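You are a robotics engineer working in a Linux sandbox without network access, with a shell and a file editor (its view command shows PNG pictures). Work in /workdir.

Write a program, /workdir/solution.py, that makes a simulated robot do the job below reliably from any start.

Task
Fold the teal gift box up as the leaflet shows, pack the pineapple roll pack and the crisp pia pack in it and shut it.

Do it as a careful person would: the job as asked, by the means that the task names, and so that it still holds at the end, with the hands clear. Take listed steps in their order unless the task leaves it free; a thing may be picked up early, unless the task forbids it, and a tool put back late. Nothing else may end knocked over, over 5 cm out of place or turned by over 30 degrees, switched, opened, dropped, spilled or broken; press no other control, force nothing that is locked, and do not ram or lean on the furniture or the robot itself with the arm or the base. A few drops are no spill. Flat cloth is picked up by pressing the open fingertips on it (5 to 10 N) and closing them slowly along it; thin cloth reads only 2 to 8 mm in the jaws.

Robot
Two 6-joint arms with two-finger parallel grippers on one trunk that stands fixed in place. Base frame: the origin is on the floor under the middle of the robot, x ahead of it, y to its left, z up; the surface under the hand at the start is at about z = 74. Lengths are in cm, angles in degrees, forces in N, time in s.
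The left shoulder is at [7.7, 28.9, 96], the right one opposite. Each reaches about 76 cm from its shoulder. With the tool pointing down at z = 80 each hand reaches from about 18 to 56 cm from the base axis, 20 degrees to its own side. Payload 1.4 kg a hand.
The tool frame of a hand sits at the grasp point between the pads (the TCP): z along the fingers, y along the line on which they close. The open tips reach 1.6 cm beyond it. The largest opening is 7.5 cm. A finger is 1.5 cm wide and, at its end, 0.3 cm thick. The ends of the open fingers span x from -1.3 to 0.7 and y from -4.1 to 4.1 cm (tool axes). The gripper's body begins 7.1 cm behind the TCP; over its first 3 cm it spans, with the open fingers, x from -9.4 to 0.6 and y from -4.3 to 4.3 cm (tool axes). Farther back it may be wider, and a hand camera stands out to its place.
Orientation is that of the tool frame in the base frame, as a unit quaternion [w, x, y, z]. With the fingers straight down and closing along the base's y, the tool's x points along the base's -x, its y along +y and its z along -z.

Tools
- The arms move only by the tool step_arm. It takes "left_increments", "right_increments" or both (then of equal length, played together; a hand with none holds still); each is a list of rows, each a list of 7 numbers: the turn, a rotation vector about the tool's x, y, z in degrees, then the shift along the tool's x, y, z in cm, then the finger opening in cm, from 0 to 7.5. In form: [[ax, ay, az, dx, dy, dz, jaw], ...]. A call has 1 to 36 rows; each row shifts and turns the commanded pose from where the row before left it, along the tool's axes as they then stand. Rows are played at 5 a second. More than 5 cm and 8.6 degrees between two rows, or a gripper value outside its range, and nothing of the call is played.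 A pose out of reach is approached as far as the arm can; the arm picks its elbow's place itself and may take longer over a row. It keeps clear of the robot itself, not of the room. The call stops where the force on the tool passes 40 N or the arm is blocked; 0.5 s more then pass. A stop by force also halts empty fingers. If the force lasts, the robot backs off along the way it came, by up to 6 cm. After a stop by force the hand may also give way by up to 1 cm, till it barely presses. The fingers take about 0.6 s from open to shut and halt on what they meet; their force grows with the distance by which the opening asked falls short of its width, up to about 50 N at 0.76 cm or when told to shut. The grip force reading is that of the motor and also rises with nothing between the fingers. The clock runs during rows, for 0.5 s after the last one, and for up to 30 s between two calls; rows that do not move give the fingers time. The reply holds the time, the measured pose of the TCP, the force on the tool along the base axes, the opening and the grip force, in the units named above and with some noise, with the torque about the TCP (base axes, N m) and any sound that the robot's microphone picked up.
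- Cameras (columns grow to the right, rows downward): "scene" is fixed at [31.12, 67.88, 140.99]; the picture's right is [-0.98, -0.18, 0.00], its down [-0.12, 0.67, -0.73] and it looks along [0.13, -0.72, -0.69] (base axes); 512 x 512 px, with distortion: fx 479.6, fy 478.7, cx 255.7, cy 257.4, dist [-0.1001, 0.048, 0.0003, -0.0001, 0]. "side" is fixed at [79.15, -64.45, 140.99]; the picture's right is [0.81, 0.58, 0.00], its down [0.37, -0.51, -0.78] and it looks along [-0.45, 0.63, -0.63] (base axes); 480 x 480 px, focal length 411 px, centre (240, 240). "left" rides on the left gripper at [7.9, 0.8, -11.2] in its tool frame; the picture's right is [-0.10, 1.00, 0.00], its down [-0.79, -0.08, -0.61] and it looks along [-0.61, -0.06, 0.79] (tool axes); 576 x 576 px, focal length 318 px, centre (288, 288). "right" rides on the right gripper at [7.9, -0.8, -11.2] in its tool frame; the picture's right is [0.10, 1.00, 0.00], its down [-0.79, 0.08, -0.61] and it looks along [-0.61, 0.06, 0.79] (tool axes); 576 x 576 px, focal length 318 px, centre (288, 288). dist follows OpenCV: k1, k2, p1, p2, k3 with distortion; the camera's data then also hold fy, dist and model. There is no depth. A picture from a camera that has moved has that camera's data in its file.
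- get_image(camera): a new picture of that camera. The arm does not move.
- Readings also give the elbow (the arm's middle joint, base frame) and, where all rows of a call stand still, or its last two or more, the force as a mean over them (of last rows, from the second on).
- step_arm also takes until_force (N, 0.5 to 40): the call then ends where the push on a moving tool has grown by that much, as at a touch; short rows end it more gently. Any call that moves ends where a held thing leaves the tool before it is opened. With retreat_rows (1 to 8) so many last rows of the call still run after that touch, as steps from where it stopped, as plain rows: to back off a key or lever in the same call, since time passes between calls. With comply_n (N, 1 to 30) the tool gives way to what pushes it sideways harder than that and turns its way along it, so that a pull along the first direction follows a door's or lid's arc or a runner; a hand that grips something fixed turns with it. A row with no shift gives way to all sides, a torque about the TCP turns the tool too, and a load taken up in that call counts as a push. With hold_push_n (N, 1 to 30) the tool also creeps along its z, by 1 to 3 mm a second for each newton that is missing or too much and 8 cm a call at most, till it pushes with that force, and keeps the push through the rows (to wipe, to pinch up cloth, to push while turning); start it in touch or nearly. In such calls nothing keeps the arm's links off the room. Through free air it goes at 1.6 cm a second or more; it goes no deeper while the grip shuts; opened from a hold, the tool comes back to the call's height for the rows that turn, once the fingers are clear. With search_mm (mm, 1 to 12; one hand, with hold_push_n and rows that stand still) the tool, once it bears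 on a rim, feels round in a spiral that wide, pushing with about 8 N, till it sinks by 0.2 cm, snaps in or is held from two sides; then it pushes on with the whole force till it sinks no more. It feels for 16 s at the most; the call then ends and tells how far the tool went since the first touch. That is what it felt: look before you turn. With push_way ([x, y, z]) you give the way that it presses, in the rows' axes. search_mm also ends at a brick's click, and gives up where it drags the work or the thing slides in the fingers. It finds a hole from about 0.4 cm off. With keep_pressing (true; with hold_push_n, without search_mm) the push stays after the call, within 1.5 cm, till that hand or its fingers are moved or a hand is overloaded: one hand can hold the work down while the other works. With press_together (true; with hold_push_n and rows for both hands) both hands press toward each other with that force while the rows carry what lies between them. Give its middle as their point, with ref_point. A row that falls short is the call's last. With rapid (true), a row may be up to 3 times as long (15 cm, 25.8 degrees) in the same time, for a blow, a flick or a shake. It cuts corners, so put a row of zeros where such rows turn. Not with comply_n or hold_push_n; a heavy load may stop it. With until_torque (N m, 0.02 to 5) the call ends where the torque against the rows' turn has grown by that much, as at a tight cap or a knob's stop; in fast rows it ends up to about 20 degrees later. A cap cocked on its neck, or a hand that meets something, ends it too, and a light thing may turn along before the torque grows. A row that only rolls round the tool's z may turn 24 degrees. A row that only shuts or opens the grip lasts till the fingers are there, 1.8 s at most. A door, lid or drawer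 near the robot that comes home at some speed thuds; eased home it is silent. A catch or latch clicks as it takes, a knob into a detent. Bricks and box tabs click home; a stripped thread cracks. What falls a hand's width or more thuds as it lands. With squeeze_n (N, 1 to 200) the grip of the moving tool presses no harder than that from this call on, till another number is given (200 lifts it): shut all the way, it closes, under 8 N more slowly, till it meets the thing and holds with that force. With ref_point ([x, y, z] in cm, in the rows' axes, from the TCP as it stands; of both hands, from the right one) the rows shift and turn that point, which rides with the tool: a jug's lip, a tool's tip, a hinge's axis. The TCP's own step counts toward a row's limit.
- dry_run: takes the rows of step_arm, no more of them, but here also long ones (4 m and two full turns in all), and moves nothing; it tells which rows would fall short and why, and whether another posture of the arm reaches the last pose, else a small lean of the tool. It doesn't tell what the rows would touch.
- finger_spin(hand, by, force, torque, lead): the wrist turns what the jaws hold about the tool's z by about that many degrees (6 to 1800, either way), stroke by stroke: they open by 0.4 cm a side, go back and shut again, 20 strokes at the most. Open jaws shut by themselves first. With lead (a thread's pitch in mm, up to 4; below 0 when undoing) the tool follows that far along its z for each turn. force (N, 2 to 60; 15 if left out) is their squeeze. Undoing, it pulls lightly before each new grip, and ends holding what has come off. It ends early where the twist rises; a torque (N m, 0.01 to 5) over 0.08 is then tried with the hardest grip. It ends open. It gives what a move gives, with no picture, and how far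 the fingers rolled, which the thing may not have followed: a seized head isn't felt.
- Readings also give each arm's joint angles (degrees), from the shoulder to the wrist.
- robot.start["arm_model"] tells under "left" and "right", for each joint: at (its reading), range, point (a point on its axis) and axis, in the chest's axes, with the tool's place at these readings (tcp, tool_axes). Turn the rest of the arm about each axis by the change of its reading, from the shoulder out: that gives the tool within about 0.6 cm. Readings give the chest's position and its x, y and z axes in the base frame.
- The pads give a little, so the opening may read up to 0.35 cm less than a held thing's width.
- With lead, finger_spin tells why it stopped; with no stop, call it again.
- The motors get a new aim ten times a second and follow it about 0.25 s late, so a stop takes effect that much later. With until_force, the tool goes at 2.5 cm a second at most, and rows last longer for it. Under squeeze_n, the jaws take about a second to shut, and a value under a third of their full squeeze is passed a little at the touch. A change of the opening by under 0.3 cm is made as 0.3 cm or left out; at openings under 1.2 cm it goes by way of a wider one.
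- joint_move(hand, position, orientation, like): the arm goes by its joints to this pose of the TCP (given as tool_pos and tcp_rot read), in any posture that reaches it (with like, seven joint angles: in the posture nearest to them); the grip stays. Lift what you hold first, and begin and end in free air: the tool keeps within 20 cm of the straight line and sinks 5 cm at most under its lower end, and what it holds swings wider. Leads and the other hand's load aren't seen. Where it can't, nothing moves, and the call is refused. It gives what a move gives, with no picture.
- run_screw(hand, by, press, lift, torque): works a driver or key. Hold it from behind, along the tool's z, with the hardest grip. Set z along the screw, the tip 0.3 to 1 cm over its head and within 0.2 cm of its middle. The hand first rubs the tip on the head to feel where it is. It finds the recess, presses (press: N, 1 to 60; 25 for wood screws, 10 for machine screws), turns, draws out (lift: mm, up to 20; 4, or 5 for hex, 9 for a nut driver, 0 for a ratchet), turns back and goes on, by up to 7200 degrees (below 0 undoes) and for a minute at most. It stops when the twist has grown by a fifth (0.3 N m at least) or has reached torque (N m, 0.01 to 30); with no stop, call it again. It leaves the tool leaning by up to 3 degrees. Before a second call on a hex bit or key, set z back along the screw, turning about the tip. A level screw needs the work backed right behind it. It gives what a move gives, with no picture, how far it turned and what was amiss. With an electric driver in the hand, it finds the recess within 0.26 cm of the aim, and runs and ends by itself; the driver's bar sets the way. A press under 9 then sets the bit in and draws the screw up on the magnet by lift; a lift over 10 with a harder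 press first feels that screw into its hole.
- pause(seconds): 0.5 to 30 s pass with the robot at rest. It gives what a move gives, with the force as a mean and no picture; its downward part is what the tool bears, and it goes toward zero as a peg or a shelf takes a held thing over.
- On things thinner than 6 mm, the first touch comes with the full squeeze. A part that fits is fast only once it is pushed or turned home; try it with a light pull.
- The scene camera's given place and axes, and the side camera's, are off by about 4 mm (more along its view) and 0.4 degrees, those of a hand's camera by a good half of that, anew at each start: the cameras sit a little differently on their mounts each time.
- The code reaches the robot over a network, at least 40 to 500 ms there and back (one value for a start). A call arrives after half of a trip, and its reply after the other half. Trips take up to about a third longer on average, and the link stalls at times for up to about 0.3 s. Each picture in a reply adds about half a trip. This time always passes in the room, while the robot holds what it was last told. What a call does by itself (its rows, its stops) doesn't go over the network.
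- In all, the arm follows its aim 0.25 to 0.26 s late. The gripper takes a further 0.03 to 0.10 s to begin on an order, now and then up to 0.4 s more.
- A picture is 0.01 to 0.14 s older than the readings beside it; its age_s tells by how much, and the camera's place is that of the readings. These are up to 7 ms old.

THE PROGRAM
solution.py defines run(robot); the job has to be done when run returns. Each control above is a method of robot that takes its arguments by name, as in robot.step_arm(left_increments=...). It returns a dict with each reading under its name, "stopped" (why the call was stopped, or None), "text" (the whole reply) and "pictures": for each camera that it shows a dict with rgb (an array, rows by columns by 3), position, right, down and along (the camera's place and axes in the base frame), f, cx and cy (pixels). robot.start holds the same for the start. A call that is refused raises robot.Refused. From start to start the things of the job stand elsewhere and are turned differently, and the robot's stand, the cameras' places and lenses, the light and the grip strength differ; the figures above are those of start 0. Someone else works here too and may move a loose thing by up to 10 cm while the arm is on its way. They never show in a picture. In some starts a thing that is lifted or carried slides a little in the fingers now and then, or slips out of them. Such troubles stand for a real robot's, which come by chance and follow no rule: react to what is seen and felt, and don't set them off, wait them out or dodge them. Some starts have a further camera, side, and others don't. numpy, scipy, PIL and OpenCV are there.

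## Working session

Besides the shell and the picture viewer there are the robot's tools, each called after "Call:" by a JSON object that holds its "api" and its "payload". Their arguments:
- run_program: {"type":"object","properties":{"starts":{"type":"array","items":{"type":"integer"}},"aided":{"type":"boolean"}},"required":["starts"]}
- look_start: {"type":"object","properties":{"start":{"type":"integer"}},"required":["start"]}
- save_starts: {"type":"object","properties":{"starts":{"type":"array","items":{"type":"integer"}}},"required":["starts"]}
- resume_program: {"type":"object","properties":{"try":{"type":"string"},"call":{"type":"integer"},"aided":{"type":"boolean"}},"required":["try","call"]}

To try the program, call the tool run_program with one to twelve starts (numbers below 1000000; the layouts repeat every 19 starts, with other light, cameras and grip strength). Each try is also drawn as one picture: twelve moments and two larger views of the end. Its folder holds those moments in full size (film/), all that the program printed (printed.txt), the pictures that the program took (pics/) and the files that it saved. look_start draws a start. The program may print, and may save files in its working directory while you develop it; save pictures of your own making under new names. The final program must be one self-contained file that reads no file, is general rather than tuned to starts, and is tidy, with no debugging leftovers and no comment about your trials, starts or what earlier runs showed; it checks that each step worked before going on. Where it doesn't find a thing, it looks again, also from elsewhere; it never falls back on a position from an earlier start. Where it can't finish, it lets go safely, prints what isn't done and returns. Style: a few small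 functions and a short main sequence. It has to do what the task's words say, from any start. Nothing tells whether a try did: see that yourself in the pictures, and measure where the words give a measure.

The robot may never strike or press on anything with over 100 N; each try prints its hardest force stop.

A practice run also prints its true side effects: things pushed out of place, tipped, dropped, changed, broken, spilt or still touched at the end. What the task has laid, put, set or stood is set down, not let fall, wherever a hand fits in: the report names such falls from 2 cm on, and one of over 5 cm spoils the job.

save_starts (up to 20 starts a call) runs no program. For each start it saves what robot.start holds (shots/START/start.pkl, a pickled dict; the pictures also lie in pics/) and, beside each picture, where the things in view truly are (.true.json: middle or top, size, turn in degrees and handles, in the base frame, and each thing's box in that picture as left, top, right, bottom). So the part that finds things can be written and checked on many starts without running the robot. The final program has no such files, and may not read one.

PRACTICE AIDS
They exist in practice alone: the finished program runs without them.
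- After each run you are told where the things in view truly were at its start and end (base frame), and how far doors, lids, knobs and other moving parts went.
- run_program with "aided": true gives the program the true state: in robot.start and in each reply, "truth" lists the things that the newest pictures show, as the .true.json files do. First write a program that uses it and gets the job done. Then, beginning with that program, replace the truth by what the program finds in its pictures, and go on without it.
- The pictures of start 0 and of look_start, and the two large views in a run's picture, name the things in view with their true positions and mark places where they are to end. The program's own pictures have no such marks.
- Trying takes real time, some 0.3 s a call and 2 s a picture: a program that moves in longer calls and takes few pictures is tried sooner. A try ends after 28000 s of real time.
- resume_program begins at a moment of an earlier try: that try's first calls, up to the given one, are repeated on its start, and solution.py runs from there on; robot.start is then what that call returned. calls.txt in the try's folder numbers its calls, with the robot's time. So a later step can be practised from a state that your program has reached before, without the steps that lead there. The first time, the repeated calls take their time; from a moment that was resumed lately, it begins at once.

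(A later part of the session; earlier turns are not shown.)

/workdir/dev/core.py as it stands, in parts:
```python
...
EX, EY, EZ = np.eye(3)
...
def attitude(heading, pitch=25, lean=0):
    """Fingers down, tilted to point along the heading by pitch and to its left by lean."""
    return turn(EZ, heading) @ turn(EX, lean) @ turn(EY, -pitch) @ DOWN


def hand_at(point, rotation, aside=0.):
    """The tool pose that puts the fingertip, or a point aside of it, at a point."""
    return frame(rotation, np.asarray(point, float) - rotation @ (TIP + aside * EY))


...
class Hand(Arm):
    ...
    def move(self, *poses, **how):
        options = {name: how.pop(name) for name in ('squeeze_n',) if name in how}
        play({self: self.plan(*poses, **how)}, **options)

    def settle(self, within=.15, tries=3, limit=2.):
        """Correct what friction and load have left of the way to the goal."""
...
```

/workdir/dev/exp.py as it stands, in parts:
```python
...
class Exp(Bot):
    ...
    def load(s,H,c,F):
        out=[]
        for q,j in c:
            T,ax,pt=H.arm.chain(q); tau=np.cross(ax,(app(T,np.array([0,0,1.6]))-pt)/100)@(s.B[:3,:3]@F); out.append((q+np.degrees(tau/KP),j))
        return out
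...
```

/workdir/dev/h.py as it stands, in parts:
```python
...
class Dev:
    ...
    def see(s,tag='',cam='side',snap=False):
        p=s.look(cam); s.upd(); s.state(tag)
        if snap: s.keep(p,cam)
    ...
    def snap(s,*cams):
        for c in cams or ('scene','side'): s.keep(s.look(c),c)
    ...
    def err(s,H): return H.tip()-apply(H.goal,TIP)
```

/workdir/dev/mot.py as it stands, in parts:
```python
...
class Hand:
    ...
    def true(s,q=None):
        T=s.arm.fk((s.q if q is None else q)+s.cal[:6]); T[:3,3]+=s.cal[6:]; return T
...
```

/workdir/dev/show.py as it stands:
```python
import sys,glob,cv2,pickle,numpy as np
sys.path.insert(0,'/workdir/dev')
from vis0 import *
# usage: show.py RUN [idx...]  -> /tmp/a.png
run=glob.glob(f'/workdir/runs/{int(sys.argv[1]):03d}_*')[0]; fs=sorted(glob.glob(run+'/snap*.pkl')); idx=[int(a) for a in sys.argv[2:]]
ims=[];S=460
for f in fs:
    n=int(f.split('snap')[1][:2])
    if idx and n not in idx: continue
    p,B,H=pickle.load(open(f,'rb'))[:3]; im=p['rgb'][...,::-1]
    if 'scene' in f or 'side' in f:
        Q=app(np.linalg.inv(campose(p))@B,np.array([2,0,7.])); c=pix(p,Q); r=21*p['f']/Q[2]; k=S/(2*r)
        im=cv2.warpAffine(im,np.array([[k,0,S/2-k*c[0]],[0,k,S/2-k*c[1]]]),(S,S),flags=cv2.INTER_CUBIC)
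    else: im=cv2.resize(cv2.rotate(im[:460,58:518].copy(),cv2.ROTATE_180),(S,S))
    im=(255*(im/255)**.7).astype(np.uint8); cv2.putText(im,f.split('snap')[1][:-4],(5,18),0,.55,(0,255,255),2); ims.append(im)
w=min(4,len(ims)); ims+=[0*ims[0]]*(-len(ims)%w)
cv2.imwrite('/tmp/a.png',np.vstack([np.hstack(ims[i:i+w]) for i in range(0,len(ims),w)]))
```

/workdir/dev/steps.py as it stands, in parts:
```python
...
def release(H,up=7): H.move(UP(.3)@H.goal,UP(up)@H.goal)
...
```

Call:
{"api": "resume_program", "payload": {"try": "066_start0", "call": 163, "aided": true}}

```text
start 0: the program ran to its end; ended at 320 s after 21 calls; force stops 0; side effects: gift mailer lid is still touched; gift mailer left dust is still touched; picture: runs/067_start0/film.png
truly, at the start (base frame, cm): teal gift box middle [40.6, -2.6, 74.1], turned -77.0 degrees; pineapple roll pack middle [43.1, 26.3, 74.9], turned -55.0 degrees; teal gift box inside top [41.0, -2.5, 74.3], turned -77.0 degrees; crisp pia pack middle [38.5, -33.0, 74.9], turned 35.0 degrees; teal gift box right front ear middle [34.4, -14.9, 74.1], turned to -0.0 degrees (shut 90.0, open 0.0); teal gift box left front ear middle [29.7, 5.8, 74.1], turned to -0.0 degrees (shut 90.0, open 0.0); teal gift box left wall top middle [37.3, 11.8, 74.1], turned to 0.0 degrees (shut 90.0, open 0.0); teal gift box right outer wall middle [43.1, -13.7, 74.1], turned to -0.0 degrees (shut 90.0, open 0.0); teal gift box left outer wall middle [38.1, 8.5, 74.1], turned to -0.0 degrees (shut 90.0, open 0.0); teal gift box left inner wall middle [36.6, 15.0, 74.1], turned to 0.0 degrees (shut 90.0, open 0.0); teal gift box right wall top middle [43.9, -17.0, 74.1], turned to 0.0 degrees (shut 90.0, open 0.0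); teal gift box right inner wall middle [44.6, -20.3, 74.1], turned to 0.0 degrees (shut 90.0, open 0.0); teal gift box front wall middle [31.9, -4.6, 74.1], turned to 0.0 degrees (shut 90.0, open 0.0); teal gift box right back ear middle [51.6, -11.0, 74.1], turned to 0.0 degrees (shut 90.0, open 0.0); teal gift box left back ear middle [46.9, 9.7, 74.1], turned to 0.0 degrees (shut 90.0, open 0.0); teal gift box back wall middle [49.4, -0.6, 74.1], turned to -0.0 degrees (shut 90.0, open 0.0)
truly, at the end (base frame, cm): teal gift box middle [41.0, 1.8, 74.2], turned -82.0 degrees; pineapple roll pack middle [44.4, 27.0, 74.9], turned -43.0 degrees; teal gift box inside top [41.4, 1.9, 74.3], turned -82.0 degrees; crisp pia pack middle [38.5, -33.0, 74.9], turned 35.0 degrees; teal gift box left lid wing middle [45.8, 12.0, 86.1], turned to 4.1 degrees (shut 90.0, open 0.0); teal gift box right inner wall middle [42.3, -7.7, 81.4], turned to 35.7 degrees (shut 90.0, open 0.0); teal gift box lid middle [47.3, 2.7, 86.0], turned to 4.7 degrees (shut 90.0, open 0.0); teal gift box right lid wing middle [48.5, -6.7, 86.1], turned to 1.4 degrees (shut 90.0, open 0.0); teal gift box right wall top middle [42.7, -10.1, 79.2], turned to 55.7 degrees (shut 90.0, open 0.0); teal gift box right front ear middle [38.7, -6.9, 77.3], turned to 83.4 degrees (shut 90.0, open 0.0); teal gift box tuck flap middle [47.2, 2.7, 94.4], turned to 1.3 degrees (shut 90.0, open 0.0); teal gift box right outer wall middle [42.4, -8.4, 76.5], turned to 51.1 degrees (shut 90.0, open 0.0); teal gift box right back ear middle [45.6, -5.8, 77.3], turned to 85.2 degrees (shut 90.0, open 0.0); teal gift box left back ear middle [45.7, 13.2, 77.1], turned to -1.7 degrees (shut 90.0, open 0.0); teal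 gift box back wall middle [47.1, 2.7, 77.2], turned to 85.6 degrees (shut 90.0, open 0.0); teal gift box front wall middle [34.9, 0.9, 77.2], turned to 85.7 degrees (shut 90.0, open 0.0)
truly, parts that move: teal gift box right front ear turns from 90 (shut) to 0 (open) degrees: -0 at the start, -22.4 to 155.1 on the way, 83.4 at the end; teal gift box left front ear turns from 90 (shut) to 0 (open) degrees: -0 at the start, -23.7 to -0 on the way, -10.9 at the end; teal gift box left wall top turns from 90 (shut) to 0 (open) degrees: 0 at the start, 0 to 1.2 on the way, 1.2 at the end; teal gift box right outer wall turns from 90 (shut) to 0 (open) degrees: -0 at the start, -0 to 90.4 on the way, 51.1 at the end; teal gift box left outer wall turns from 90 (shut) to 0 (open) degrees: -0 at the start, -0 to 1.6 on the way, 0.5 at the end; teal gift box left inner wall turns from 90 (shut) to 0 (open) degrees: 0 at the start, 0 to 16.3 on the way, 16.3 at the end; teal gift box right wall top turns from 90 (shut) to 0 (open) degrees: 0 at the start, 0 to 96.9 on the way, 55.7 at the end; teal gift box right inner wall turns from 90 (shut) to 0 (open) degrees: 0 at the start, 0 to 64.6 on the way, 35.7 at the end
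resume 295.5 295.5
#164  ([41.1, 1.9, 74.2], 8.0, 0) F=88 B=88 RFe=83 LBe=-2 RBe=85 lid=2 LW=4
#168 90 [-0.18 -0.48 -0.28] ([41.1, 1.9, 74.1], 8.0, 0) F=85 B=87 RFe=90 LBe=-2 RBe=90 RO=90 RT=15 RI=40 lid=3 LW=4
#170 180 [-0.15 -0.3  -0.16] ([41.1, 1.9, 74.1], 8.0, 0) F=85 B=87 RFe=90 LBe=-2 RBe=90 RO=90 RT=46 RI=44 lid=3 LW=4
#172 210 [-0.1   0.26  0.17] ([41.1, 1.9, 74.1], 8.0, 0) F=85 B=87 RFe=90 LBe=-2 RBe=90 RO=90 RT=64 RI=47 lid=3 LW=4
#174 240 [-0.07  0.21  0.34] ([41.1, 1.9, 74.1], 8.0, 0) F=85 B=87 RFe=90 LBe=-2 RBe=90 RO=90 RT=91 RI=48 lid=3 LW=5
#176 262 [-0.04  0.22  0.16] ([41.1, 1.9, 74.1], 8.0, 0) F=86 B=87 RFe=90 LBe=-2 RBe=90 RO=90 RT=96 RI=64 lid=3 LW=4
#178 squeezed 1.59 ([41.1, 1.9, 74.2], 8.0, 0) F=86 B=87 RFe=90 LBe=-2 RBe=90 RO=90 RT=96 RI=65 lid=3 LW=4
#180 pressed 1.59 ([41.1, 1.9, 74.1], 8.0, 0) F=86 B=87 RFe=90 LBe=-2 RBe=90 RO=90 RT=96 RI=65 lid=3 LW=4
#182 opened ([41.1, 1.9, 74.1], 8.0, 0) F=86 B=87 RFe=89 LBe=-2 RBe=89 RO=89 RT=97 RI=64 lid=3 LW=4
#184 free ([41.0, 1.8, 74.2], 8.0, 0) F=86 B=86 RFe=83 LBe=-2 RBe=85 RO=51 RT=56 RI=36 lid=5 LW=4
```

```bash
cd /workdir
cat > solution.py <<'E'
import sys; sys.path.insert(0,'/workdir/dev')
from h import *; from steps import *
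def run(robot):
    b=Dev(robot,parent='067'); L,H=b.hands; s=-1; b.see()
    def at(y,z,lean=0): return b.box@hand_at((-1.2,s*y,z),attitude(0,28,-s*lean))
    H.move(at(7,3.8),at(7,1.5),jaw=3.1,step=.6,squeeze_n=200); H.settle(.2,1); b.see('deep %s'%b.err(H))
    for f in (10,18,28,45):
        H.move(at(7.6,1.5),jaw=0,squeeze_n=f,rest=5); b.see('%d N %.2f %s'%(f,H.width,b.err(H)))
        if H.width<1.3: break
    b.snap('side','right')
    H.move(at(7.9,1.5),jaw=2.5,rest=3); b.see('opened'); H.move(UP(9)@H.goal); b.see('free',snap=True)
E
dev/py dev/fake.py 067 181
```

```text
ok 192
```

Call:
{"api": "resume_program", "payload": {"try": "067_start0", "call": 181, "aided": true}}

```text
start 0: the program ran to its end; ended at 331 s after 16 calls; force stops 0; side effects: gift mailer lid is still touched; gift mailer left dust is still touched; picture: runs/068_start0/film.png
truly, at the start (base frame, cm): teal gift box middle [40.6, -2.6, 74.1], turned -77.0 degrees; pineapple roll pack middle [43.1, 26.3, 74.9], turned -55.0 degrees; teal gift box inside top [41.0, -2.5, 74.3], turned -77.0 degrees; crisp pia pack middle [38.5, -33.0, 74.9], turned 35.0 degrees; teal gift box right front ear middle [34.4, -14.9, 74.1], turned to -0.0 degrees (shut 90.0, open 0.0); teal gift box left front ear middle [29.7, 5.8, 74.1], turned to -0.0 degrees (shut 90.0, open 0.0); teal gift box left wall top middle [37.3, 11.8, 74.1], turned to 0.0 degrees (shut 90.0, open 0.0); teal gift box right outer wall middle [43.1, -13.7, 74.1], turned to -0.0 degrees (shut 90.0, open 0.0); teal gift box left outer wall middle [38.1, 8.5, 74.1], turned to -0.0 degrees (shut 90.0, open 0.0); teal gift box left inner wall middle [36.6, 15.0, 74.1], turned to 0.0 degrees (shut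 90.0, open 0.0); teal gift box right wall top middle [43.9, -17.0, 74.1], turned to 0.0 degrees (shut 90.0, open 0.0); teal gift box right inner wall middle [44.6, -20.3, 74.1], turned to 0.0 degrees (shut 90.0, open 0.0); teal gift box front wall middle [31.9, -4.6, 74.1], turned to 0.0 degrees (shut 90.0, open 0.0); teal gift box right back ear middle [51.6, -11.0, 74.1], turned to 0.0 degrees (shut 90.0, open 0.0); teal gift box left back ear middle [46.9, 9.7, 74.1], turned to 0.0 degrees (shut 90.0, open 0.0); teal gift box back wall middle [49.4, -0.6, 74.1], turned to -0.0 degrees (shut 90.0, open 0.0)
truly, at the end (base frame, cm): teal gift box middle [41.2, 1.9, 74.1], turned -82.0 degrees; pineapple roll pack middle [44.4, 27.0, 74.9], turned -43.0 degrees; teal gift box inside top [41.6, 2.0, 74.3], turned -82.0 degrees; crisp pia pack middle [38.5, -33.0, 74.9], turned 35.0 degrees; teal gift box left lid wing middle [45.8, 12.1, 86.1], turned to 4.4 degrees (shut 90.0, open 0.0); teal gift box right wall top middle [42.3, -6.0, 80.4], turned to 69.5 degrees (shut 90.0, open 0.0); teal gift box lid middle [47.3, 2.8, 86.0], turned to 3.3 degrees (shut 90.0, open 0.0); teal gift box right lid wing middle [48.5, -6.6, 86.1], turned to 1.3 degrees (shut 90.0, open 0.0); teal gift box right inner wall middle [42.2, -5.6, 77.5], turned to 109.0 degrees (shut 90.0, open 0.0); teal gift box right outer wall middle [42.3, -6.3, 77.2], turned to 89.8 degrees (shut 90.0, open 0.0); teal gift box right front ear middle [38.8, -6.5, 77.2], turned to 89.5 degrees (shut 90.0, open 0.0); teal gift box tuck flap middle [47.2, 2.8, 94.4], turned to 1.3 degrees (shut 90.0, open 0.0); teal gift box right back ear middle [45.7, -5.5, 77.2], turned to 89.5 degrees (shut 90.0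, open 0.0); teal gift box left back ear middle [45.8, 13.3, 77.1], turned to -1.7 degrees (shut 90.0, open 0.0); teal gift box back wall middle [47.2, 2.8, 77.2], turned to 87.1 degrees (shut 90.0, open 0.0); teal gift box front wall middle [35.1, 1.1, 77.2], turned to 85.9 degrees (shut 90.0, open 0.0)
truly, parts that move: teal gift box right front ear turns from 90 (shut) to 0 (open) degrees: -0 at the start, -0 to 90.1 on the way, 89.5 at the end; teal gift box left front ear turns from 90 (shut) to 0 (open) degrees: -0 at the start, -0 to -0 on the way, -0 at the end; teal gift box left wall top turns from 90 (shut) to 0 (open) degrees: 0 at the start, 0 to 1.2 on the way, 1.2 at the end; teal gift box right outer wall turns from 90 (shut) to 0 (open) degrees: -0 at the start, -0 to 90.4 on the way, 89.8 at the end; teal gift box left outer wall turns from 90 (shut) to 0 (open) degrees: -0 at the start, -0 to 0.5 on the way, 0.5 at the end; teal gift box left inner wall turns from 90 (shut) to 0 (open) degrees: 0 at the start, 0 to 0 on the way, 0 at the end; teal gift box right wall top turns from 90 (shut) to 0 (open) degrees: 0 at the start, 0 to 97.5 on the way, 69.5 at the end; teal gift box right inner wall turns from 90 (shut) to 0 (open) degrees: 0 at the start, 0 to 109.3 on the way, 109 at the end
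resume 318.7 318.7
#182  ([41.1, 1.9, 74.1], 8.0, 0) F=86 B=87 RFe=89 LBe=-2 RBe=89 RO=89 RT=97 RI=64 lid=3 LW=4
#185 deep [ 0.2  -0.09  0.  ] ([41.2, 1.9, 74.1], 8.0, 0) F=86 B=87 RFe=89 LBe=-2 RBe=90 RO=89 RT=98 RI=58 lid=3 LW=4
#187 10 N 2.35 [0.13 0.15 0.07] ([41.2, 1.9, 74.1], 8.0, 0) F=86 B=87 RFe=89 LBe=-2 RBe=90 RO=89 RT=91 RI=72 lid=3 LW=4
#189 18 N 2.24 [0.12 0.15 0.09] ([41.2, 1.9, 74.1], 8.0, 0) F=86 B=87 RFe=90 LBe=-2 RBe=90 RO=90 RT=87 RI=77 lid=3 LW=4
#191 28 N 0.89 [ 0.13 -0.33  0.11] ([41.2, 1.9, 74.1], 8.0, 0) F=86 B=87 RFe=90 LBe=-2 RBe=90 RO=90 RT=71 RI=109 lid=3 LW=4
#195 opened ([41.2, 1.9, 74.2], 8.0, 0) F=86 B=87 RFe=90 LBe=-2 RBe=90 RO=90 RT=70 RI=109 lid=3 LW=4
#197 free ([41.2, 1.9, 74.1], 8.0, 0) F=86 B=87 RFe=90 LBe=-2 RBe=90 RO=90 RT=70 RI=109 lid=3 LW=4
```

```bash
cd /workdir
cat > solution.py <<'E'
import sys; sys.path.insert(0,'/workdir/dev')
from h import *; from steps import *
def run(robot):
    b=Dev(robot,parent='068'); L,H=b.hands; s=-1; b.see()
    def at(y,z,lean=0,x=-1.2): return b.box@hand_at((x,s*y,z),attitude(0,28,-s*lean))
    def txt(): print([l for l in b.last['text'].split('\n') if not l.startswith(('left_','right_','chest'))],[k for k in b.last if not k.startswith(('left_','right_','chest'))])
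    H.move(at(7.6,1.5),jaw=0,squeeze_n=28,rest=5); txt(); b.see('%.2f'%H.width)
    H.move(at(7.9,1.5),jaw=2.5,rest=3); txt(); b.see('opened'); H.move(UP(7)@H.goal); 
    H.move(at(7.75,7.5),jaw=0,squeeze_n=200); H.settle(.15,2)
    for f in (5,10,18):
        H.move(at(7.75,6.4),push=-f*EZ,step=.5,rest=3); txt(); b.see('%d %s'%(f,b.err(H)))
    release(H); b.see('free',snap=True)
E
dev/py dev/fake.py 068 188
```

```text
ok 203  call 200 {'right gap': 10.1}
```

Call:
{"api": "resume_program", "payload": {"try": "068_start0", "call": 188, "aided": true}}

```text
start 0: the program ran to its end; ended at 338 s after 15 calls; force stops 0; side effects: gift mailer lid is still touched; gift mailer left dust is still touched; picture: runs/069_start0/film.png
truly, at the start (base frame, cm): teal gift box middle [40.6, -2.6, 74.1], turned -77.0 degrees; pineapple roll pack middle [43.1, 26.3, 74.9], turned -55.0 degrees; teal gift box inside top [41.0, -2.5, 74.3], turned -77.0 degrees; crisp pia pack middle [38.5, -33.0, 74.9], turned 35.0 degrees; teal gift box right front ear middle [34.4, -14.9, 74.1], turned to -0.0 degrees (shut 90.0, open 0.0); teal gift box left front ear middle [29.7, 5.8, 74.1], turned to -0.0 degrees (shut 90.0, open 0.0); teal gift box left wall top middle [37.3, 11.8, 74.1], turned to 0.0 degrees (shut 90.0, open 0.0); teal gift box right outer wall middle [43.1, -13.7, 74.1], turned to -0.0 degrees (shut 90.0, open 0.0); teal gift box left outer wall middle [38.1, 8.5, 74.1], turned to -0.0 degrees (shut 90.0, open 0.0); teal gift box left inner wall middle [36.6, 15.0, 74.1], turned to 0.0 degrees (shut 90.0, open 0.0); teal gift box right wall top middle [43.9, -17.0, 74.1], turned to 0.0 degrees (shut 90.0, open 0.0); teal gift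 box right inner wall middle [44.6, -20.3, 74.1], turned to 0.0 degrees (shut 90.0, open 0.0); teal gift box front wall middle [31.9, -4.6, 74.1], turned to 0.0 degrees (shut 90.0, open 0.0); teal gift box right back ear middle [51.6, -11.0, 74.1], turned to 0.0 degrees (shut 90.0, open 0.0); teal gift box left back ear middle [46.9, 9.7, 74.1], turned to 0.0 degrees (shut 90.0, open 0.0); teal gift box back wall middle [49.4, -0.6, 74.1], turned to -0.0 degrees (shut 90.0, open 0.0)
truly, at the end (base frame, cm): teal gift box middle [41.2, 1.9, 74.2], turned -82.0 degrees; pineapple roll pack middle [44.4, 27.0, 74.9], turned -43.0 degrees; teal gift box inside top [41.6, 2.0, 74.3], turned -82.0 degrees; crisp pia pack middle [38.5, -33.0, 74.9], turned 35.0 degrees; teal gift box left lid wing middle [45.8, 12.1, 86.1], turned to 4.4 degrees (shut 90.0, open 0.0); teal gift box lid middle [47.3, 2.8, 86.0], turned to 3.4 degrees (shut 90.0, open 0.0); teal gift box right lid wing middle [48.5, -6.6, 86.1], turned to 1.3 degrees (shut 90.0, open 0.0); teal gift box right wall top middle [42.3, -6.0, 80.4], turned to 69.7 degrees (shut 90.0, open 0.0); teal gift box tuck flap middle [47.2, 2.7, 94.4], turned to 1.3 degrees (shut 90.0, open 0.0); teal gift box left back ear middle [45.8, 13.3, 77.1], turned to -1.7 degrees (shut 90.0, open 0.0); teal gift box right inner wall middle [42.2, -5.6, 77.5], turned to 108.6 degrees (shut 90.0, open 0.0); teal gift box right outer wall middle [42.3, -6.3, 77.2], turned to 89.8 degrees (shut 90.0, open 0.0); teal gift box right front ear middle [38.8, -6.5, 77.2], turned to 89.5 degrees (shut 90.0, open 0.0); teal gift box back wall middle [47.2, 2.7, 77.2], turned to 87.1 degrees (shut 90.0, open 0.0); teal gift box front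 wall middle [35.1, 1.1, 77.2], turned to 85.9 degrees (shut 90.0, open 0.0); teal gift box left outer wall middle [39.6, 13.2, 74.2], turned to 0.4 degrees (shut 90.0, open 0.0)
truly, parts that move: teal gift box right front ear turns from 90 (shut) to 0 (open) degrees: -0 at the start, -0 to 89.6 on the way, 89.5 at the end; teal gift box left front ear turns from 90 (shut) to 0 (open) degrees: -0 at the start, -0 to -0 on the way, -0 at the end; teal gift box left wall top turns from 90 (shut) to 0 (open) degrees: 0 at the start, 0 to 0 on the way, 0 at the end; teal gift box right outer wall turns from 90 (shut) to 0 (open) degrees: -0 at the start, -0 to 89.9 on the way, 89.8 at the end; teal gift box left outer wall turns from 90 (shut) to 0 (open) degrees: -0 at the start, -0 to 0.4 on the way, 0.4 at the end; teal gift box left inner wall turns from 90 (shut) to 0 (open) degrees: 0 at the start, 0 to 0 on the way, 0 at the end; teal gift box right wall top turns from 90 (shut) to 0 (open) degrees: 0 at the start, 0 to 97.5 on the way, 69.7 at the end; teal gift box right inner wall turns from 90 (shut) to 0 (open) degrees: 0 at the start, 0 to 109.3 on the way, 108.6 at the end
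resume 325.9 325.9
#189  ([41.2, 1.9, 74.1], 8.0, 0) F=86 B=87 RFe=90 LBe=-2 RO=90 RT=87 RI=77 lid=3 LW=4
['clock: 327.8', "right joints allow a turn about the tool's z of: [90.0, -140.0]"] ['stopped', 'text', 'clock', "right joints allow a turn about the tool's z of", 'truth', 'pictures']
#191 0.89 ([41.2, 1.9, 74.1], 8.0, 0) F=86 B=87 RFe=90 LBe=-2 RO=90 RT=71 RI=109 lid=3 LW=4
['clock: 329.2', "right joints allow a turn about the tool's z of: [90.0, -140.0]"] ['stopped', 'text', 'clock', "right joints allow a turn about the tool's z of", 'truth', 'pictures']
#193 opened ([41.2, 1.9, 74.2], 8.0, 0) F=86 B=87 RFe=90 LBe=-2 RO=90 RT=70 RI=109 lid=3 LW=4
['clock: 333.4', "right joints allow a turn about the tool's z of: [90.0, -150.0]"] ['stopped', 'text', 'clock', "right joints allow a turn about the tool's z of", 'truth', 'pictures']
#197 5 [-0.5  -0.25 -0.03] ([41.2, 1.9, 74.1], 8.0, 0) F=86 B=87 RFe=90 LBe=-2 RO=90 RT=70 RI=109 lid=3 LW=4
['clock: 334.9', "right joints allow a turn about the tool's z of: [90.0, -150.0]"] ['stopped', 'text', 'clock', "right joints allow a turn about the tool's z of", 'truth', 'pictures']
#199 10 [-0.62 -0.21 -0.14] ([41.2, 1.9, 74.1], 8.0, 0) F=86 B=87 RFe=90 LBe=-2 RO=90 RT=70 RI=109 lid=3 LW=4
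['clock: 336.3', "right joints allow a turn about the tool's z of: [90.0, -150.0]"] ['stopped', 'text', 'clock', "right joints allow a turn about the tool's z of", 'truth', 'pictures']
#201 18 [-0.9  -0.3  -0.46] ([41.2, 1.9, 74.1], 8.0, 0) F=86 B=87 RFe=90 LBe=-2 RO=90 RT=70 RI=108 lid=3 LW=4
#203 free ([41.2, 1.9, 74.2], 8.0, 0) F=86 B=87 RFe=90 LBe=-2 RO=90 RT=70 RI=109 lid=3 LW=4
```

```bash
cd /workdir && cat > solution.py <<'E'
import sys; sys.path.insert(0,'/workdir/dev')
from h import *; from steps import *
def run(robot):
    b=Dev(robot,parent='069'); L,H=b.hands; s=-1; b.see()
    H.move(b.box@hand_at((0,-4,12),attitude(0,20)),b.box@hand_at((1,-3,7.5),attitude(-55,5)),jaw=7.5,slack=2); b.snap('right','left','scene')
    H.move(b.box@hand_at((0,-4,13),attitude(0,20)),b.box@hand_at((0,-11,13),attitude(0,20)),b.box@hand_at((-1,-9,8),attitude(15,25)),slack=2); b.snap('right')
E
dev/py dev/fake.py 069 202
```

```text
ok 209
```

Call:
{"api": "resume_program", "payload": {"try": "069_start0", "call": 202, "aided": true}}

```text
start 0: the program ran to its end; ended at 346 s after 7 calls; force stops 0; side effects: gift mailer lid is still touched; gift mailer left dust is still touched; picture: runs/070_start0/film.png
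truly, at the start (base frame, cm): teal gift box middle [40.6, -2.6, 74.1], turned -77.0 degrees; pineapple roll pack middle [43.1, 26.3, 74.9], turned -55.0 degrees; teal gift box inside top [41.0, -2.5, 74.3], turned -77.0 degrees; crisp pia pack middle [38.5, -33.0, 74.9], turned 35.0 degrees; teal gift box right front ear middle [34.4, -14.9, 74.1], turned to -0.0 degrees (shut 90.0, open 0.0); teal gift box left front ear middle [29.7, 5.8, 74.1], turned to -0.0 degrees (shut 90.0, open 0.0); teal gift box left wall top middle [37.3, 11.8, 74.1], turned to 0.0 degrees (shut 90.0, open 0.0); teal gift box right outer wall middle [43.1, -13.7, 74.1], turned to -0.0 degrees (shut 90.0, open 0.0); teal gift box left outer wall middle [38.1, 8.5, 74.1], turned to -0.0 degrees (shut 90.0, open 0.0); teal gift box left inner wall middle [36.6, 15.0, 74.1], turned to 0.0 degrees (shut 90.0, open 0.0); teal gift box right wall top middle [43.9, -17.0, 74.1], turned to 0.0 degrees (shut 90.0, open 0.0); teal gift box right inner wall middle [44.6, -20.3, 74.1], turned to 0.0 degrees (shut 90.0, open 0.0); teal gift box front wall middle [31.9, -4.6, 74.1], turned to 0.0 degrees (shut 90.0, open 0.0); teal gift box right back ear middle [51.6, -11.0, 74.1], turned to 0.0 degrees (shut 90.0, open 0.0); teal gift box left back ear middle [46.9, 9.7, 74.1], turned to 0.0 degrees (shut 90.0, open 0.0); teal gift box back wall middle [49.4, -0.6, 74.1], turned to -0.0 degrees (shut 90.0, open 0.0)
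truly, at the end (base frame, cm): teal gift box middle [40.9, 1.7, 74.6], turned -80.0 degrees; pineapple roll pack middle [44.4, 27.0, 74.9], turned -43.0 degrees; teal gift box inside top [41.3, 1.8, 74.7], turned -80.0 degrees; crisp pia pack middle [38.5, -33.0, 74.9], turned 35.0 degrees; teal gift box left lid wing middle [45.9, 12.1, 86.0], turned to 3.7 degrees (shut 90.0, open 0.0); teal gift box right wall top middle [42.7, -6.1, 80.8], turned to 69.7 degrees (shut 90.0, open 0.0); teal gift box right inner wall middle [42.4, -5.8, 77.9], turned to 108.3 degrees (shut 90.0, open 0.0); teal gift box right outer wall middle [42.6, -6.5, 77.6], turned to 89.8 degrees (shut 90.0, open 0.0); teal gift box right front ear middle [39.1, -6.8, 77.9], turned to 89.5 degrees (shut 90.0, open 0.0); teal gift box lid middle [47.6, 2.8, 85.9], turned to 7.9 degrees (shut 90.0, open 0.0); teal gift box right back ear middle [45.9, -5.6, 77.4], turned to 89.5 degrees (shut 90.0, open 0.0); teal gift box right lid wing middle [49.2, -6.5, 86.0], turned to 1.3 degrees (shut 90.0, open 0.0); teal gift box tuck flap middle [48.8, 3.0, 94.1], turned to -24.3 degrees (shut 90.0, open 0.0); teal gift box left back ear middle [45.5, 13.2, 77.0], turned to -1.7 degrees (shut 90.0, open 0.0); teal gift box front wall middle [35.1, 0.7, 78.0], turned to 85.9 degrees (shut 90.0, open 0.0); teal gift box back wall middle [47.2, 2.7, 77.2], turned to 85.9 degrees (shut 90.0, open 0.0)
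truly, parts that move: teal gift box right front ear turns from 90 (shut) to 0 (open) degrees: -0 at the start, -0 to 89.6 on the way, 89.5 at the end; teal gift box left front ear turns from 90 (shut) to 0 (open) degrees: -0 at the start, -10.9 to -0 on the way, -10.9 at the end; teal gift box left wall top turns from 90 (shut) to 0 (open) degrees: 0 at the start, 0 to 0 on the way, 0 at the end; teal gift box right outer wall turns from 90 (shut) to 0 (open) degrees: -0 at the start, -0 to 89.9 on the way, 89.8 at the end; teal gift box left outer wall turns from 90 (shut) to 0 (open) degrees: -0 at the start, -0 to 0.4 on the way, 0.4 at the end; teal gift box left inner wall turns from 90 (shut) to 0 (open) degrees: 0 at the start, 0 to 0 on the way, 0 at the end; teal gift box right wall top turns from 90 (shut) to 0 (open) degrees: 0 at the start, 0 to 86.9 on the way, 69.7 at the end; teal gift box right inner wall turns from 90 (shut) to 0 (open) degrees: 0 at the start, 0 to 109.3 on the way, 108.3 at the end
resume 338.4 338.4
#203  ([41.2, 1.9, 74.2], 8.0, 0) F=86 B=87 RFe=90 LBe=-2 RO=90 RT=70 RI=109 lid=3 LW=4
```

```bash
cd /workdir && python3 dev/show.py 070
```

```text
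(no output)
```

View /tmp/a.png

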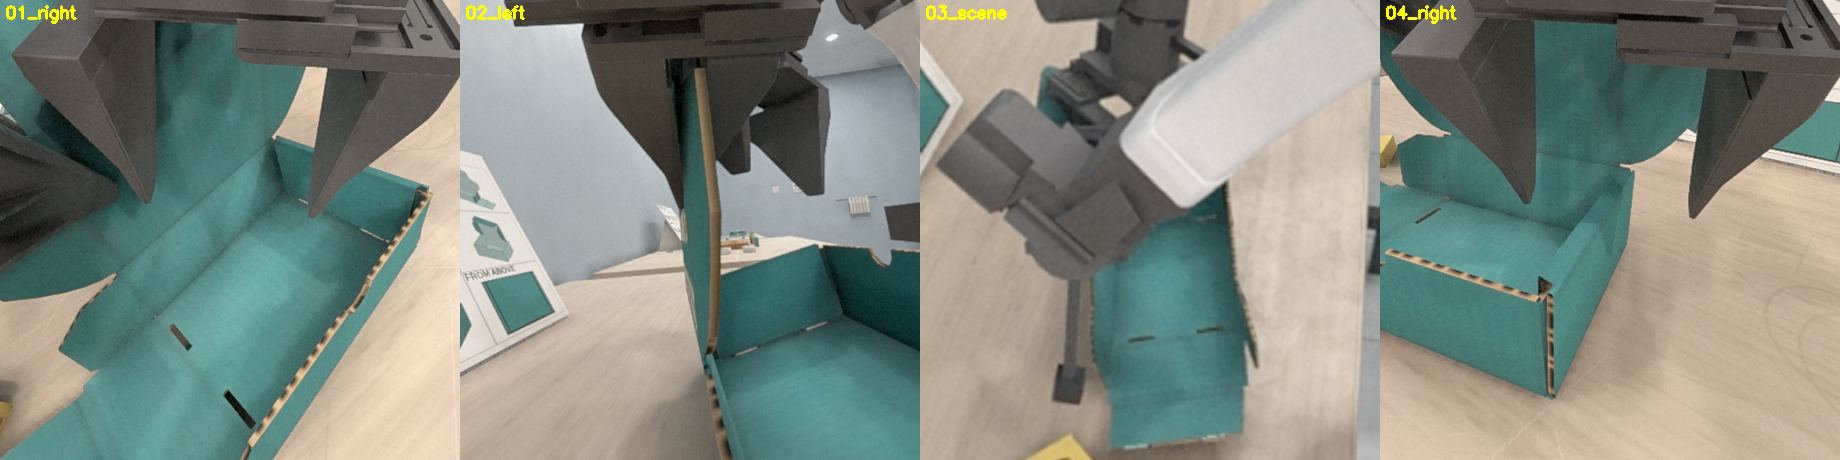

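```bash
cd /workdir && cat > /tmp/t.py <<'E'
import pickle,cv2,numpy as np,glob
def L(f): return cv2.rotate(pickle.load(open(glob.glob(f)[0],'rb'))[0]['rgb'][:460,58:518,::-1].copy(),cv2.ROTATE_180)
a=L('runs/070*/snap01*'); b=L('runs/070*/snap02*')
z=lambda im,x,y,w=110:cv2.resize((255*(im[y:y+w,x:x+w]/255)**.6).astype(np.uint8),(500,500),interpolation=cv2.INTER_CUBIC)
cv2.imwrite('/tmp/a.png',np.hstack([z(a,160,320),z(a,310,170),z(b,265,280)]))
E
python3 /tmp/t.py; python3 -c "
import json;d=json.load(open('/workdir/shots/0/pics/000_right.true.json'))
d=d if isinstance(d,list) else d.get('things',d)
for t in d:
    if 'inner' in t['name'] or 'top' in t['name'] or t['name']=='teal gift box' or 'outer' in t['name']: print(t)
" | cut -c1-420
```

```text
{'name': 'teal gift box', 'centre': [40.6, -2.6, 74.1], 'size': [16.6, 11.8, 0.3], 'yaw': -77.0, 'tilt': 0, 'foot_top_z': [74.0, 74.3], 'box': [328, 131, 505, 267]}
{'name': 'teal gift box left wall top', 'centre': [37.3, 11.8, 74.1], 'moves': 'turns', 'axis': [0.98, 0.22, 0.0], 'pivot': [37.4, 11.4, 74.1], 'now': 0.0, 'shut_open': [90.0, 0.0], 'box': [542, 122, 576, 232]}
{'name': 'teal gift box right outer wall', 'centre': [43.1, -13.7, 74.1], 'moves': 'turns', 'axis': [-0.98, -0.22, 0.0], 'pivot': [42.5, -10.7, 74.1], 'now': -0.0, 'shut_open': [90.0, 0.0], 'box': [266, 166, 339, 276]}
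{'name': 'teal gift box left outer wall', 'centre': [38.1, 8.5, 74.1], 'moves': 'turns', 'axis': [0.98, 0.22, 0.0], 'pivot': [38.8, 5.5, 74.1], 'now': -0.0, 'shut_open': [90.0, 0.0], 'box': [484, 117, 576, 244]}
{'name': 'teal gift box left inner wall', 'centre': [36.6, 15.0, 74.1], 'handles': [[36.1, 17.2, 74.1]], 'moves': 'turns', 'axis': [0.98, 0.22, 0.0], 'pivot': [37.3, 12.1, 74.1], 'now': 0.0, 'shut_open': [90.0, 0.0], 'box': [548, 142, 576, 231]}
{'name': 'teal gift box right wall top', 'centre': [43.9, -17.0, 74.1], 'moves': 'turns', 'axis': [-0.98, -0.22, 0.0], 'pivot': [43.8, -16.7, 74.1], 'now': 0.0, 'shut_open': [90.0, 0.0], 'box': [262, 181, 288, 274]}
{'name': 'teal gift box right inner wall', 'centre': [44.6, -20.3, 74.1], 'handles': [[45.1, -22.5, 74.1]], 'moves': 'turns', 'axis': [-0.98, -0.22, 0.0], 'pivot': [44.0, -17.4, 74.1], 'now': 0.0, 'shut_open': [90.0, 0.0], 'box': [207, 182, 283, 279]}
```

View /tmp/a.png

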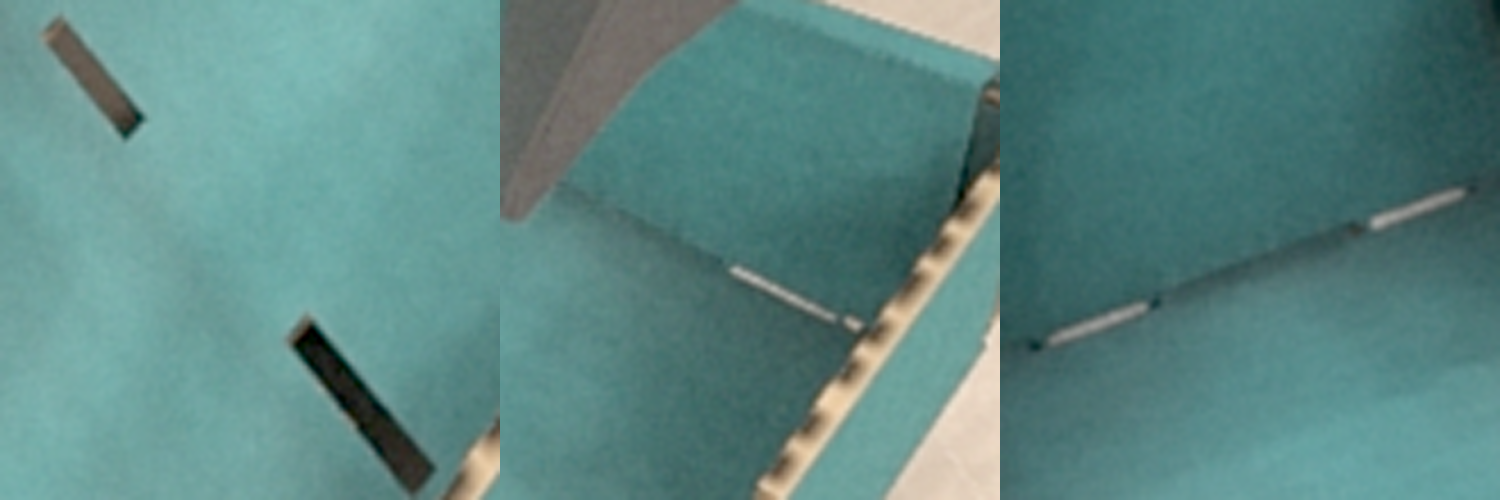

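```bash
cd /workdir && cat > solution.py <<'E'
import sys; sys.path.insert(0,'/workdir/dev')
from h import *; from steps import *
def run(robot):
    b=Dev(robot,parent='069'); L,H=b.hands; s=-1; b.see()
    def at(y,z,lean=0,x=-1.2): return b.box@hand_at((x,s*y,z),attitude(0,28,-s*lean))
    def txt():
        t=[l for l in b.last['text'].split('\n') if not l.startswith(('left','right','chest','clock'))]
        if t: print(t)
    for lean,z,f in ((-6,1.5,28),(-12,1.4,28),(-12,1.4,50),(0,1.5,50),(8,1.5,50)):
        H.move(at(7.9,z,lean),jaw=0,push=-8*EZ,squeeze_n=f,swing=2,rest=4); txt(); b.see('%d %d %.2f'%(lean,f,H.width))
    H.move(at(7.9,1.5),jaw=2.5,rest=3); txt(); b.see('opened')
    print([(t['name'][14:],t['centre'],t['now']) for t in b.truth or [] if 'right' in t['name'] and 'wall' in t['name']])
    H.move(at(7.2,1.5),at(7.2,8)); H.move(at(6.5,8),at(6.5,1),jaw=0,squeeze_n=200); 
    H.move(at(7.2,1,-15),push=-8*EY,step=.5,rest=3); txt(); b.see('pushed %s'%b.err(H))
    H.move(at(6,1),at(6,8)); b.see('free')
E
dev/py dev/fake.py 069 190
```

```text
ok 209
```

Call:
{"api": "resume_program", "payload": {"try": "069_start0", "call": 190, "aided": true}}

```text
start 0: the program ran to its end; ended at 349 s after 19 calls; force stops 0; side effects: gift mailer lid is still touched; gift mailer left dust is still touched; picture: runs/071_start0/film.png
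truly, at the start (base frame, cm): teal gift box middle [40.6, -2.6, 74.1], turned -77.0 degrees; pineapple roll pack middle [43.1, 26.3, 74.9], turned -55.0 degrees; teal gift box inside top [41.0, -2.5, 74.3], turned -77.0 degrees; crisp pia pack middle [38.5, -33.0, 74.9], turned 35.0 degrees; teal gift box right front ear middle [34.4, -14.9, 74.1], turned to -0.0 degrees (shut 90.0, open 0.0); teal gift box left front ear middle [29.7, 5.8, 74.1], turned to -0.0 degrees (shut 90.0, open 0.0); teal gift box left wall top middle [37.3, 11.8, 74.1], turned to 0.0 degrees (shut 90.0, open 0.0); teal gift box right outer wall middle [43.1, -13.7, 74.1], turned to -0.0 degrees (shut 90.0, open 0.0); teal gift box left outer wall middle [38.1, 8.5, 74.1], turned to -0.0 degrees (shut 90.0, open 0.0); teal gift box left inner wall middle [36.6, 15.0, 74.1], turned to 0.0 degrees (shut 90.0, open 0.0); teal gift box right wall top middle [43.9, -17.0, 74.1], turned to 0.0 degrees (shut 90.0, open 0.0); teal gift box right inner wall middle [44.6, -20.3, 74.1], turned to 0.0 degrees (shut 90.0, open 0.0); teal gift box front wall middle [31.9, -4.6, 74.1], turned to 0.0 degrees (shut 90.0, open 0.0); teal gift box right back ear middle [51.6, -11.0, 74.1], turned to 0.0 degrees (shut 90.0, open 0.0); teal gift box left back ear middle [46.9, 9.7, 74.1], turned to 0.0 degrees (shut 90.0, open 0.0); teal gift box back wall middle [49.4, -0.6, 74.1], turned to -0.0 degrees (shut 90.0, open 0.0)
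truly, at the end (base frame, cm): teal gift box middle [40.7, 1.1, 74.2], turned -82.0 degrees; pineapple roll pack middle [44.4, 27.0, 74.9], turned -43.0 degrees; teal gift box inside top [41.1, 1.1, 74.3], turned -82.0 degrees; crisp pia pack middle [38.5, -33.0, 74.9], turned 35.0 degrees; teal gift box left lid wing middle [45.3, 11.2, 86.2], turned to 3.9 degrees (shut 90.0, open 0.0); teal gift box right wall top middle [41.8, -6.9, 80.3], turned to 81.3 degrees (shut 90.0, open 0.0); teal gift box right inner wall middle [41.7, -6.5, 77.4], turned to 97.9 degrees (shut 90.0, open 0.0); teal gift box lid middle [46.7, 1.9, 86.0], turned to 1.7 degrees (shut 90.0, open 0.0); teal gift box right outer wall middle [41.8, -7.2, 77.2], turned to 89.6 degrees (shut 90.0, open 0.0); teal gift box right front ear middle [38.4, -7.3, 77.2], turned to 89.5 degrees (shut 90.0, open 0.0); teal gift box right lid wing middle [47.9, -7.5, 86.1], turned to 1.3 degrees (shut 90.0, open 0.0); teal gift box tuck flap middle [46.7, 1.8, 94.4], turned to 1.3 degrees (shut 90.0, open 0.0); teal gift box front wall middle [34.8, 0.3, 77.2], turned to 88.0 degrees (shut 90.0, open 0.0); teal gift box left back ear middle [45.4, 12.4, 77.1], turned to -1.7 degrees (shut 90.0, open 0.0); teal gift box back wall middle [46.7, 1.9, 77.2], turned to 88.5 degrees (shut 90.0, open 0.0); teal gift box left outer wall middle [39.2, 12.4, 74.2], turned to 0.4 degrees (shut 90.0, open 0.0)
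truly, parts that move: teal gift box right front ear turns from 90 (shut) to 0 (open) degrees: -0 at the start, -0 to 90 on the way, 89.5 at the end; teal gift box left front ear turns from 90 (shut) to 0 (open) degrees: -0 at the start, -0 to -0 on the way, -0 at the end; teal gift box left wall top turns from 90 (shut) to 0 (open) degrees: 0 at the start, 0 to 0 on the way, 0 at the end; teal gift box right outer wall turns from 90 (shut) to 0 (open) degrees: -0 at the start, -0 to 90.4 on the way, 89.6 at the end; teal gift box left outer wall turns from 90 (shut) to 0 (open) degrees: -0 at the start, -0 to 0.4 on the way, 0.4 at the end; teal gift box left inner wall turns from 90 (shut) to 0 (open) degrees: 0 at the start, 0 to 0 on the way, 0 at the end; teal gift box right wall top turns from 90 (shut) to 0 (open) degrees: 0 at the start, 0 to 86.9 on the way, 81.3 at the end; teal gift box right inner wall turns from 90 (shut) to 0 (open) degrees: 0 at the start, 0 to 109.3 on the way, 97.9 at the end
resume 327.8 327.8
#191  ([41.2, 1.9, 74.1], 8.0, 0) F=86 B=87 RFe=90 LBe=-2 RO=90 RT=71 RI=109 lid=3 LW=4
#193 -6 28 0.97 ([41.2, 1.9, 74.1], 8.0, 0) F=86 B=87 RFe=90 LBe=-2 RO=90 RT=75 RI=105 lid=3 LW=4
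194 ['heard: click, click']
['heard: click, click']
#195 -12 28 1.38 ([41.2, 2.0, 74.2], 8.0, 0) F=86 B=87 RFe=90 LBe=-2 RO=90 RT=82 RI=99 lid=4 LW=5
#197 -12 50 1.35 ([41.2, 2.0, 74.2], 8.0, 0) F=86 B=87 RFe=90 LBe=-2 RO=90 RT=81 RI=99 lid=4 LW=5
#199 0 50 0.86 ([41.2, 2.0, 74.1], 7.0, 0) F=87 B=87 RFe=90 LBe=-2 RO=90 RT=81 RI=100 lid=3 LW=5
#201 8 50 0.95 ([41.1, 1.8, 74.2], 7.0, 1) F=87 B=87 RFe=90 LBe=-2 RO=90 RT=80 RI=100 lid=4 LW=4
#203 opened ([41.0, 1.7, 74.2], 8.0, 1) F=88 B=88 RFe=90 LBe=-2 RO=90 RT=80 RI=99 lid=3 LW=4
[('right inner wall', [42.0, -5.9, 77.4], 98.8), ('right outer wall', [42.1, -6.6, 77.2], 89.6), ('right wall top', [42.1, -6.3, 80.3], 80.4)]
#207 pushed [-0.31 -1.43  0.1 ] ([40.6, 0.8, 74.2], 8.0, 0) F=88 B=88 RFe=90 LBe=-2 RO=90 RT=81 RI=99 lid=2 LW=2
#209 free ([40.7, 1.1, 74.2], 8.0, 0) F=88 B=88 RFe=90 LBe=-2 RO=90 RT=81 RI=98 lid=2 LW=4
```

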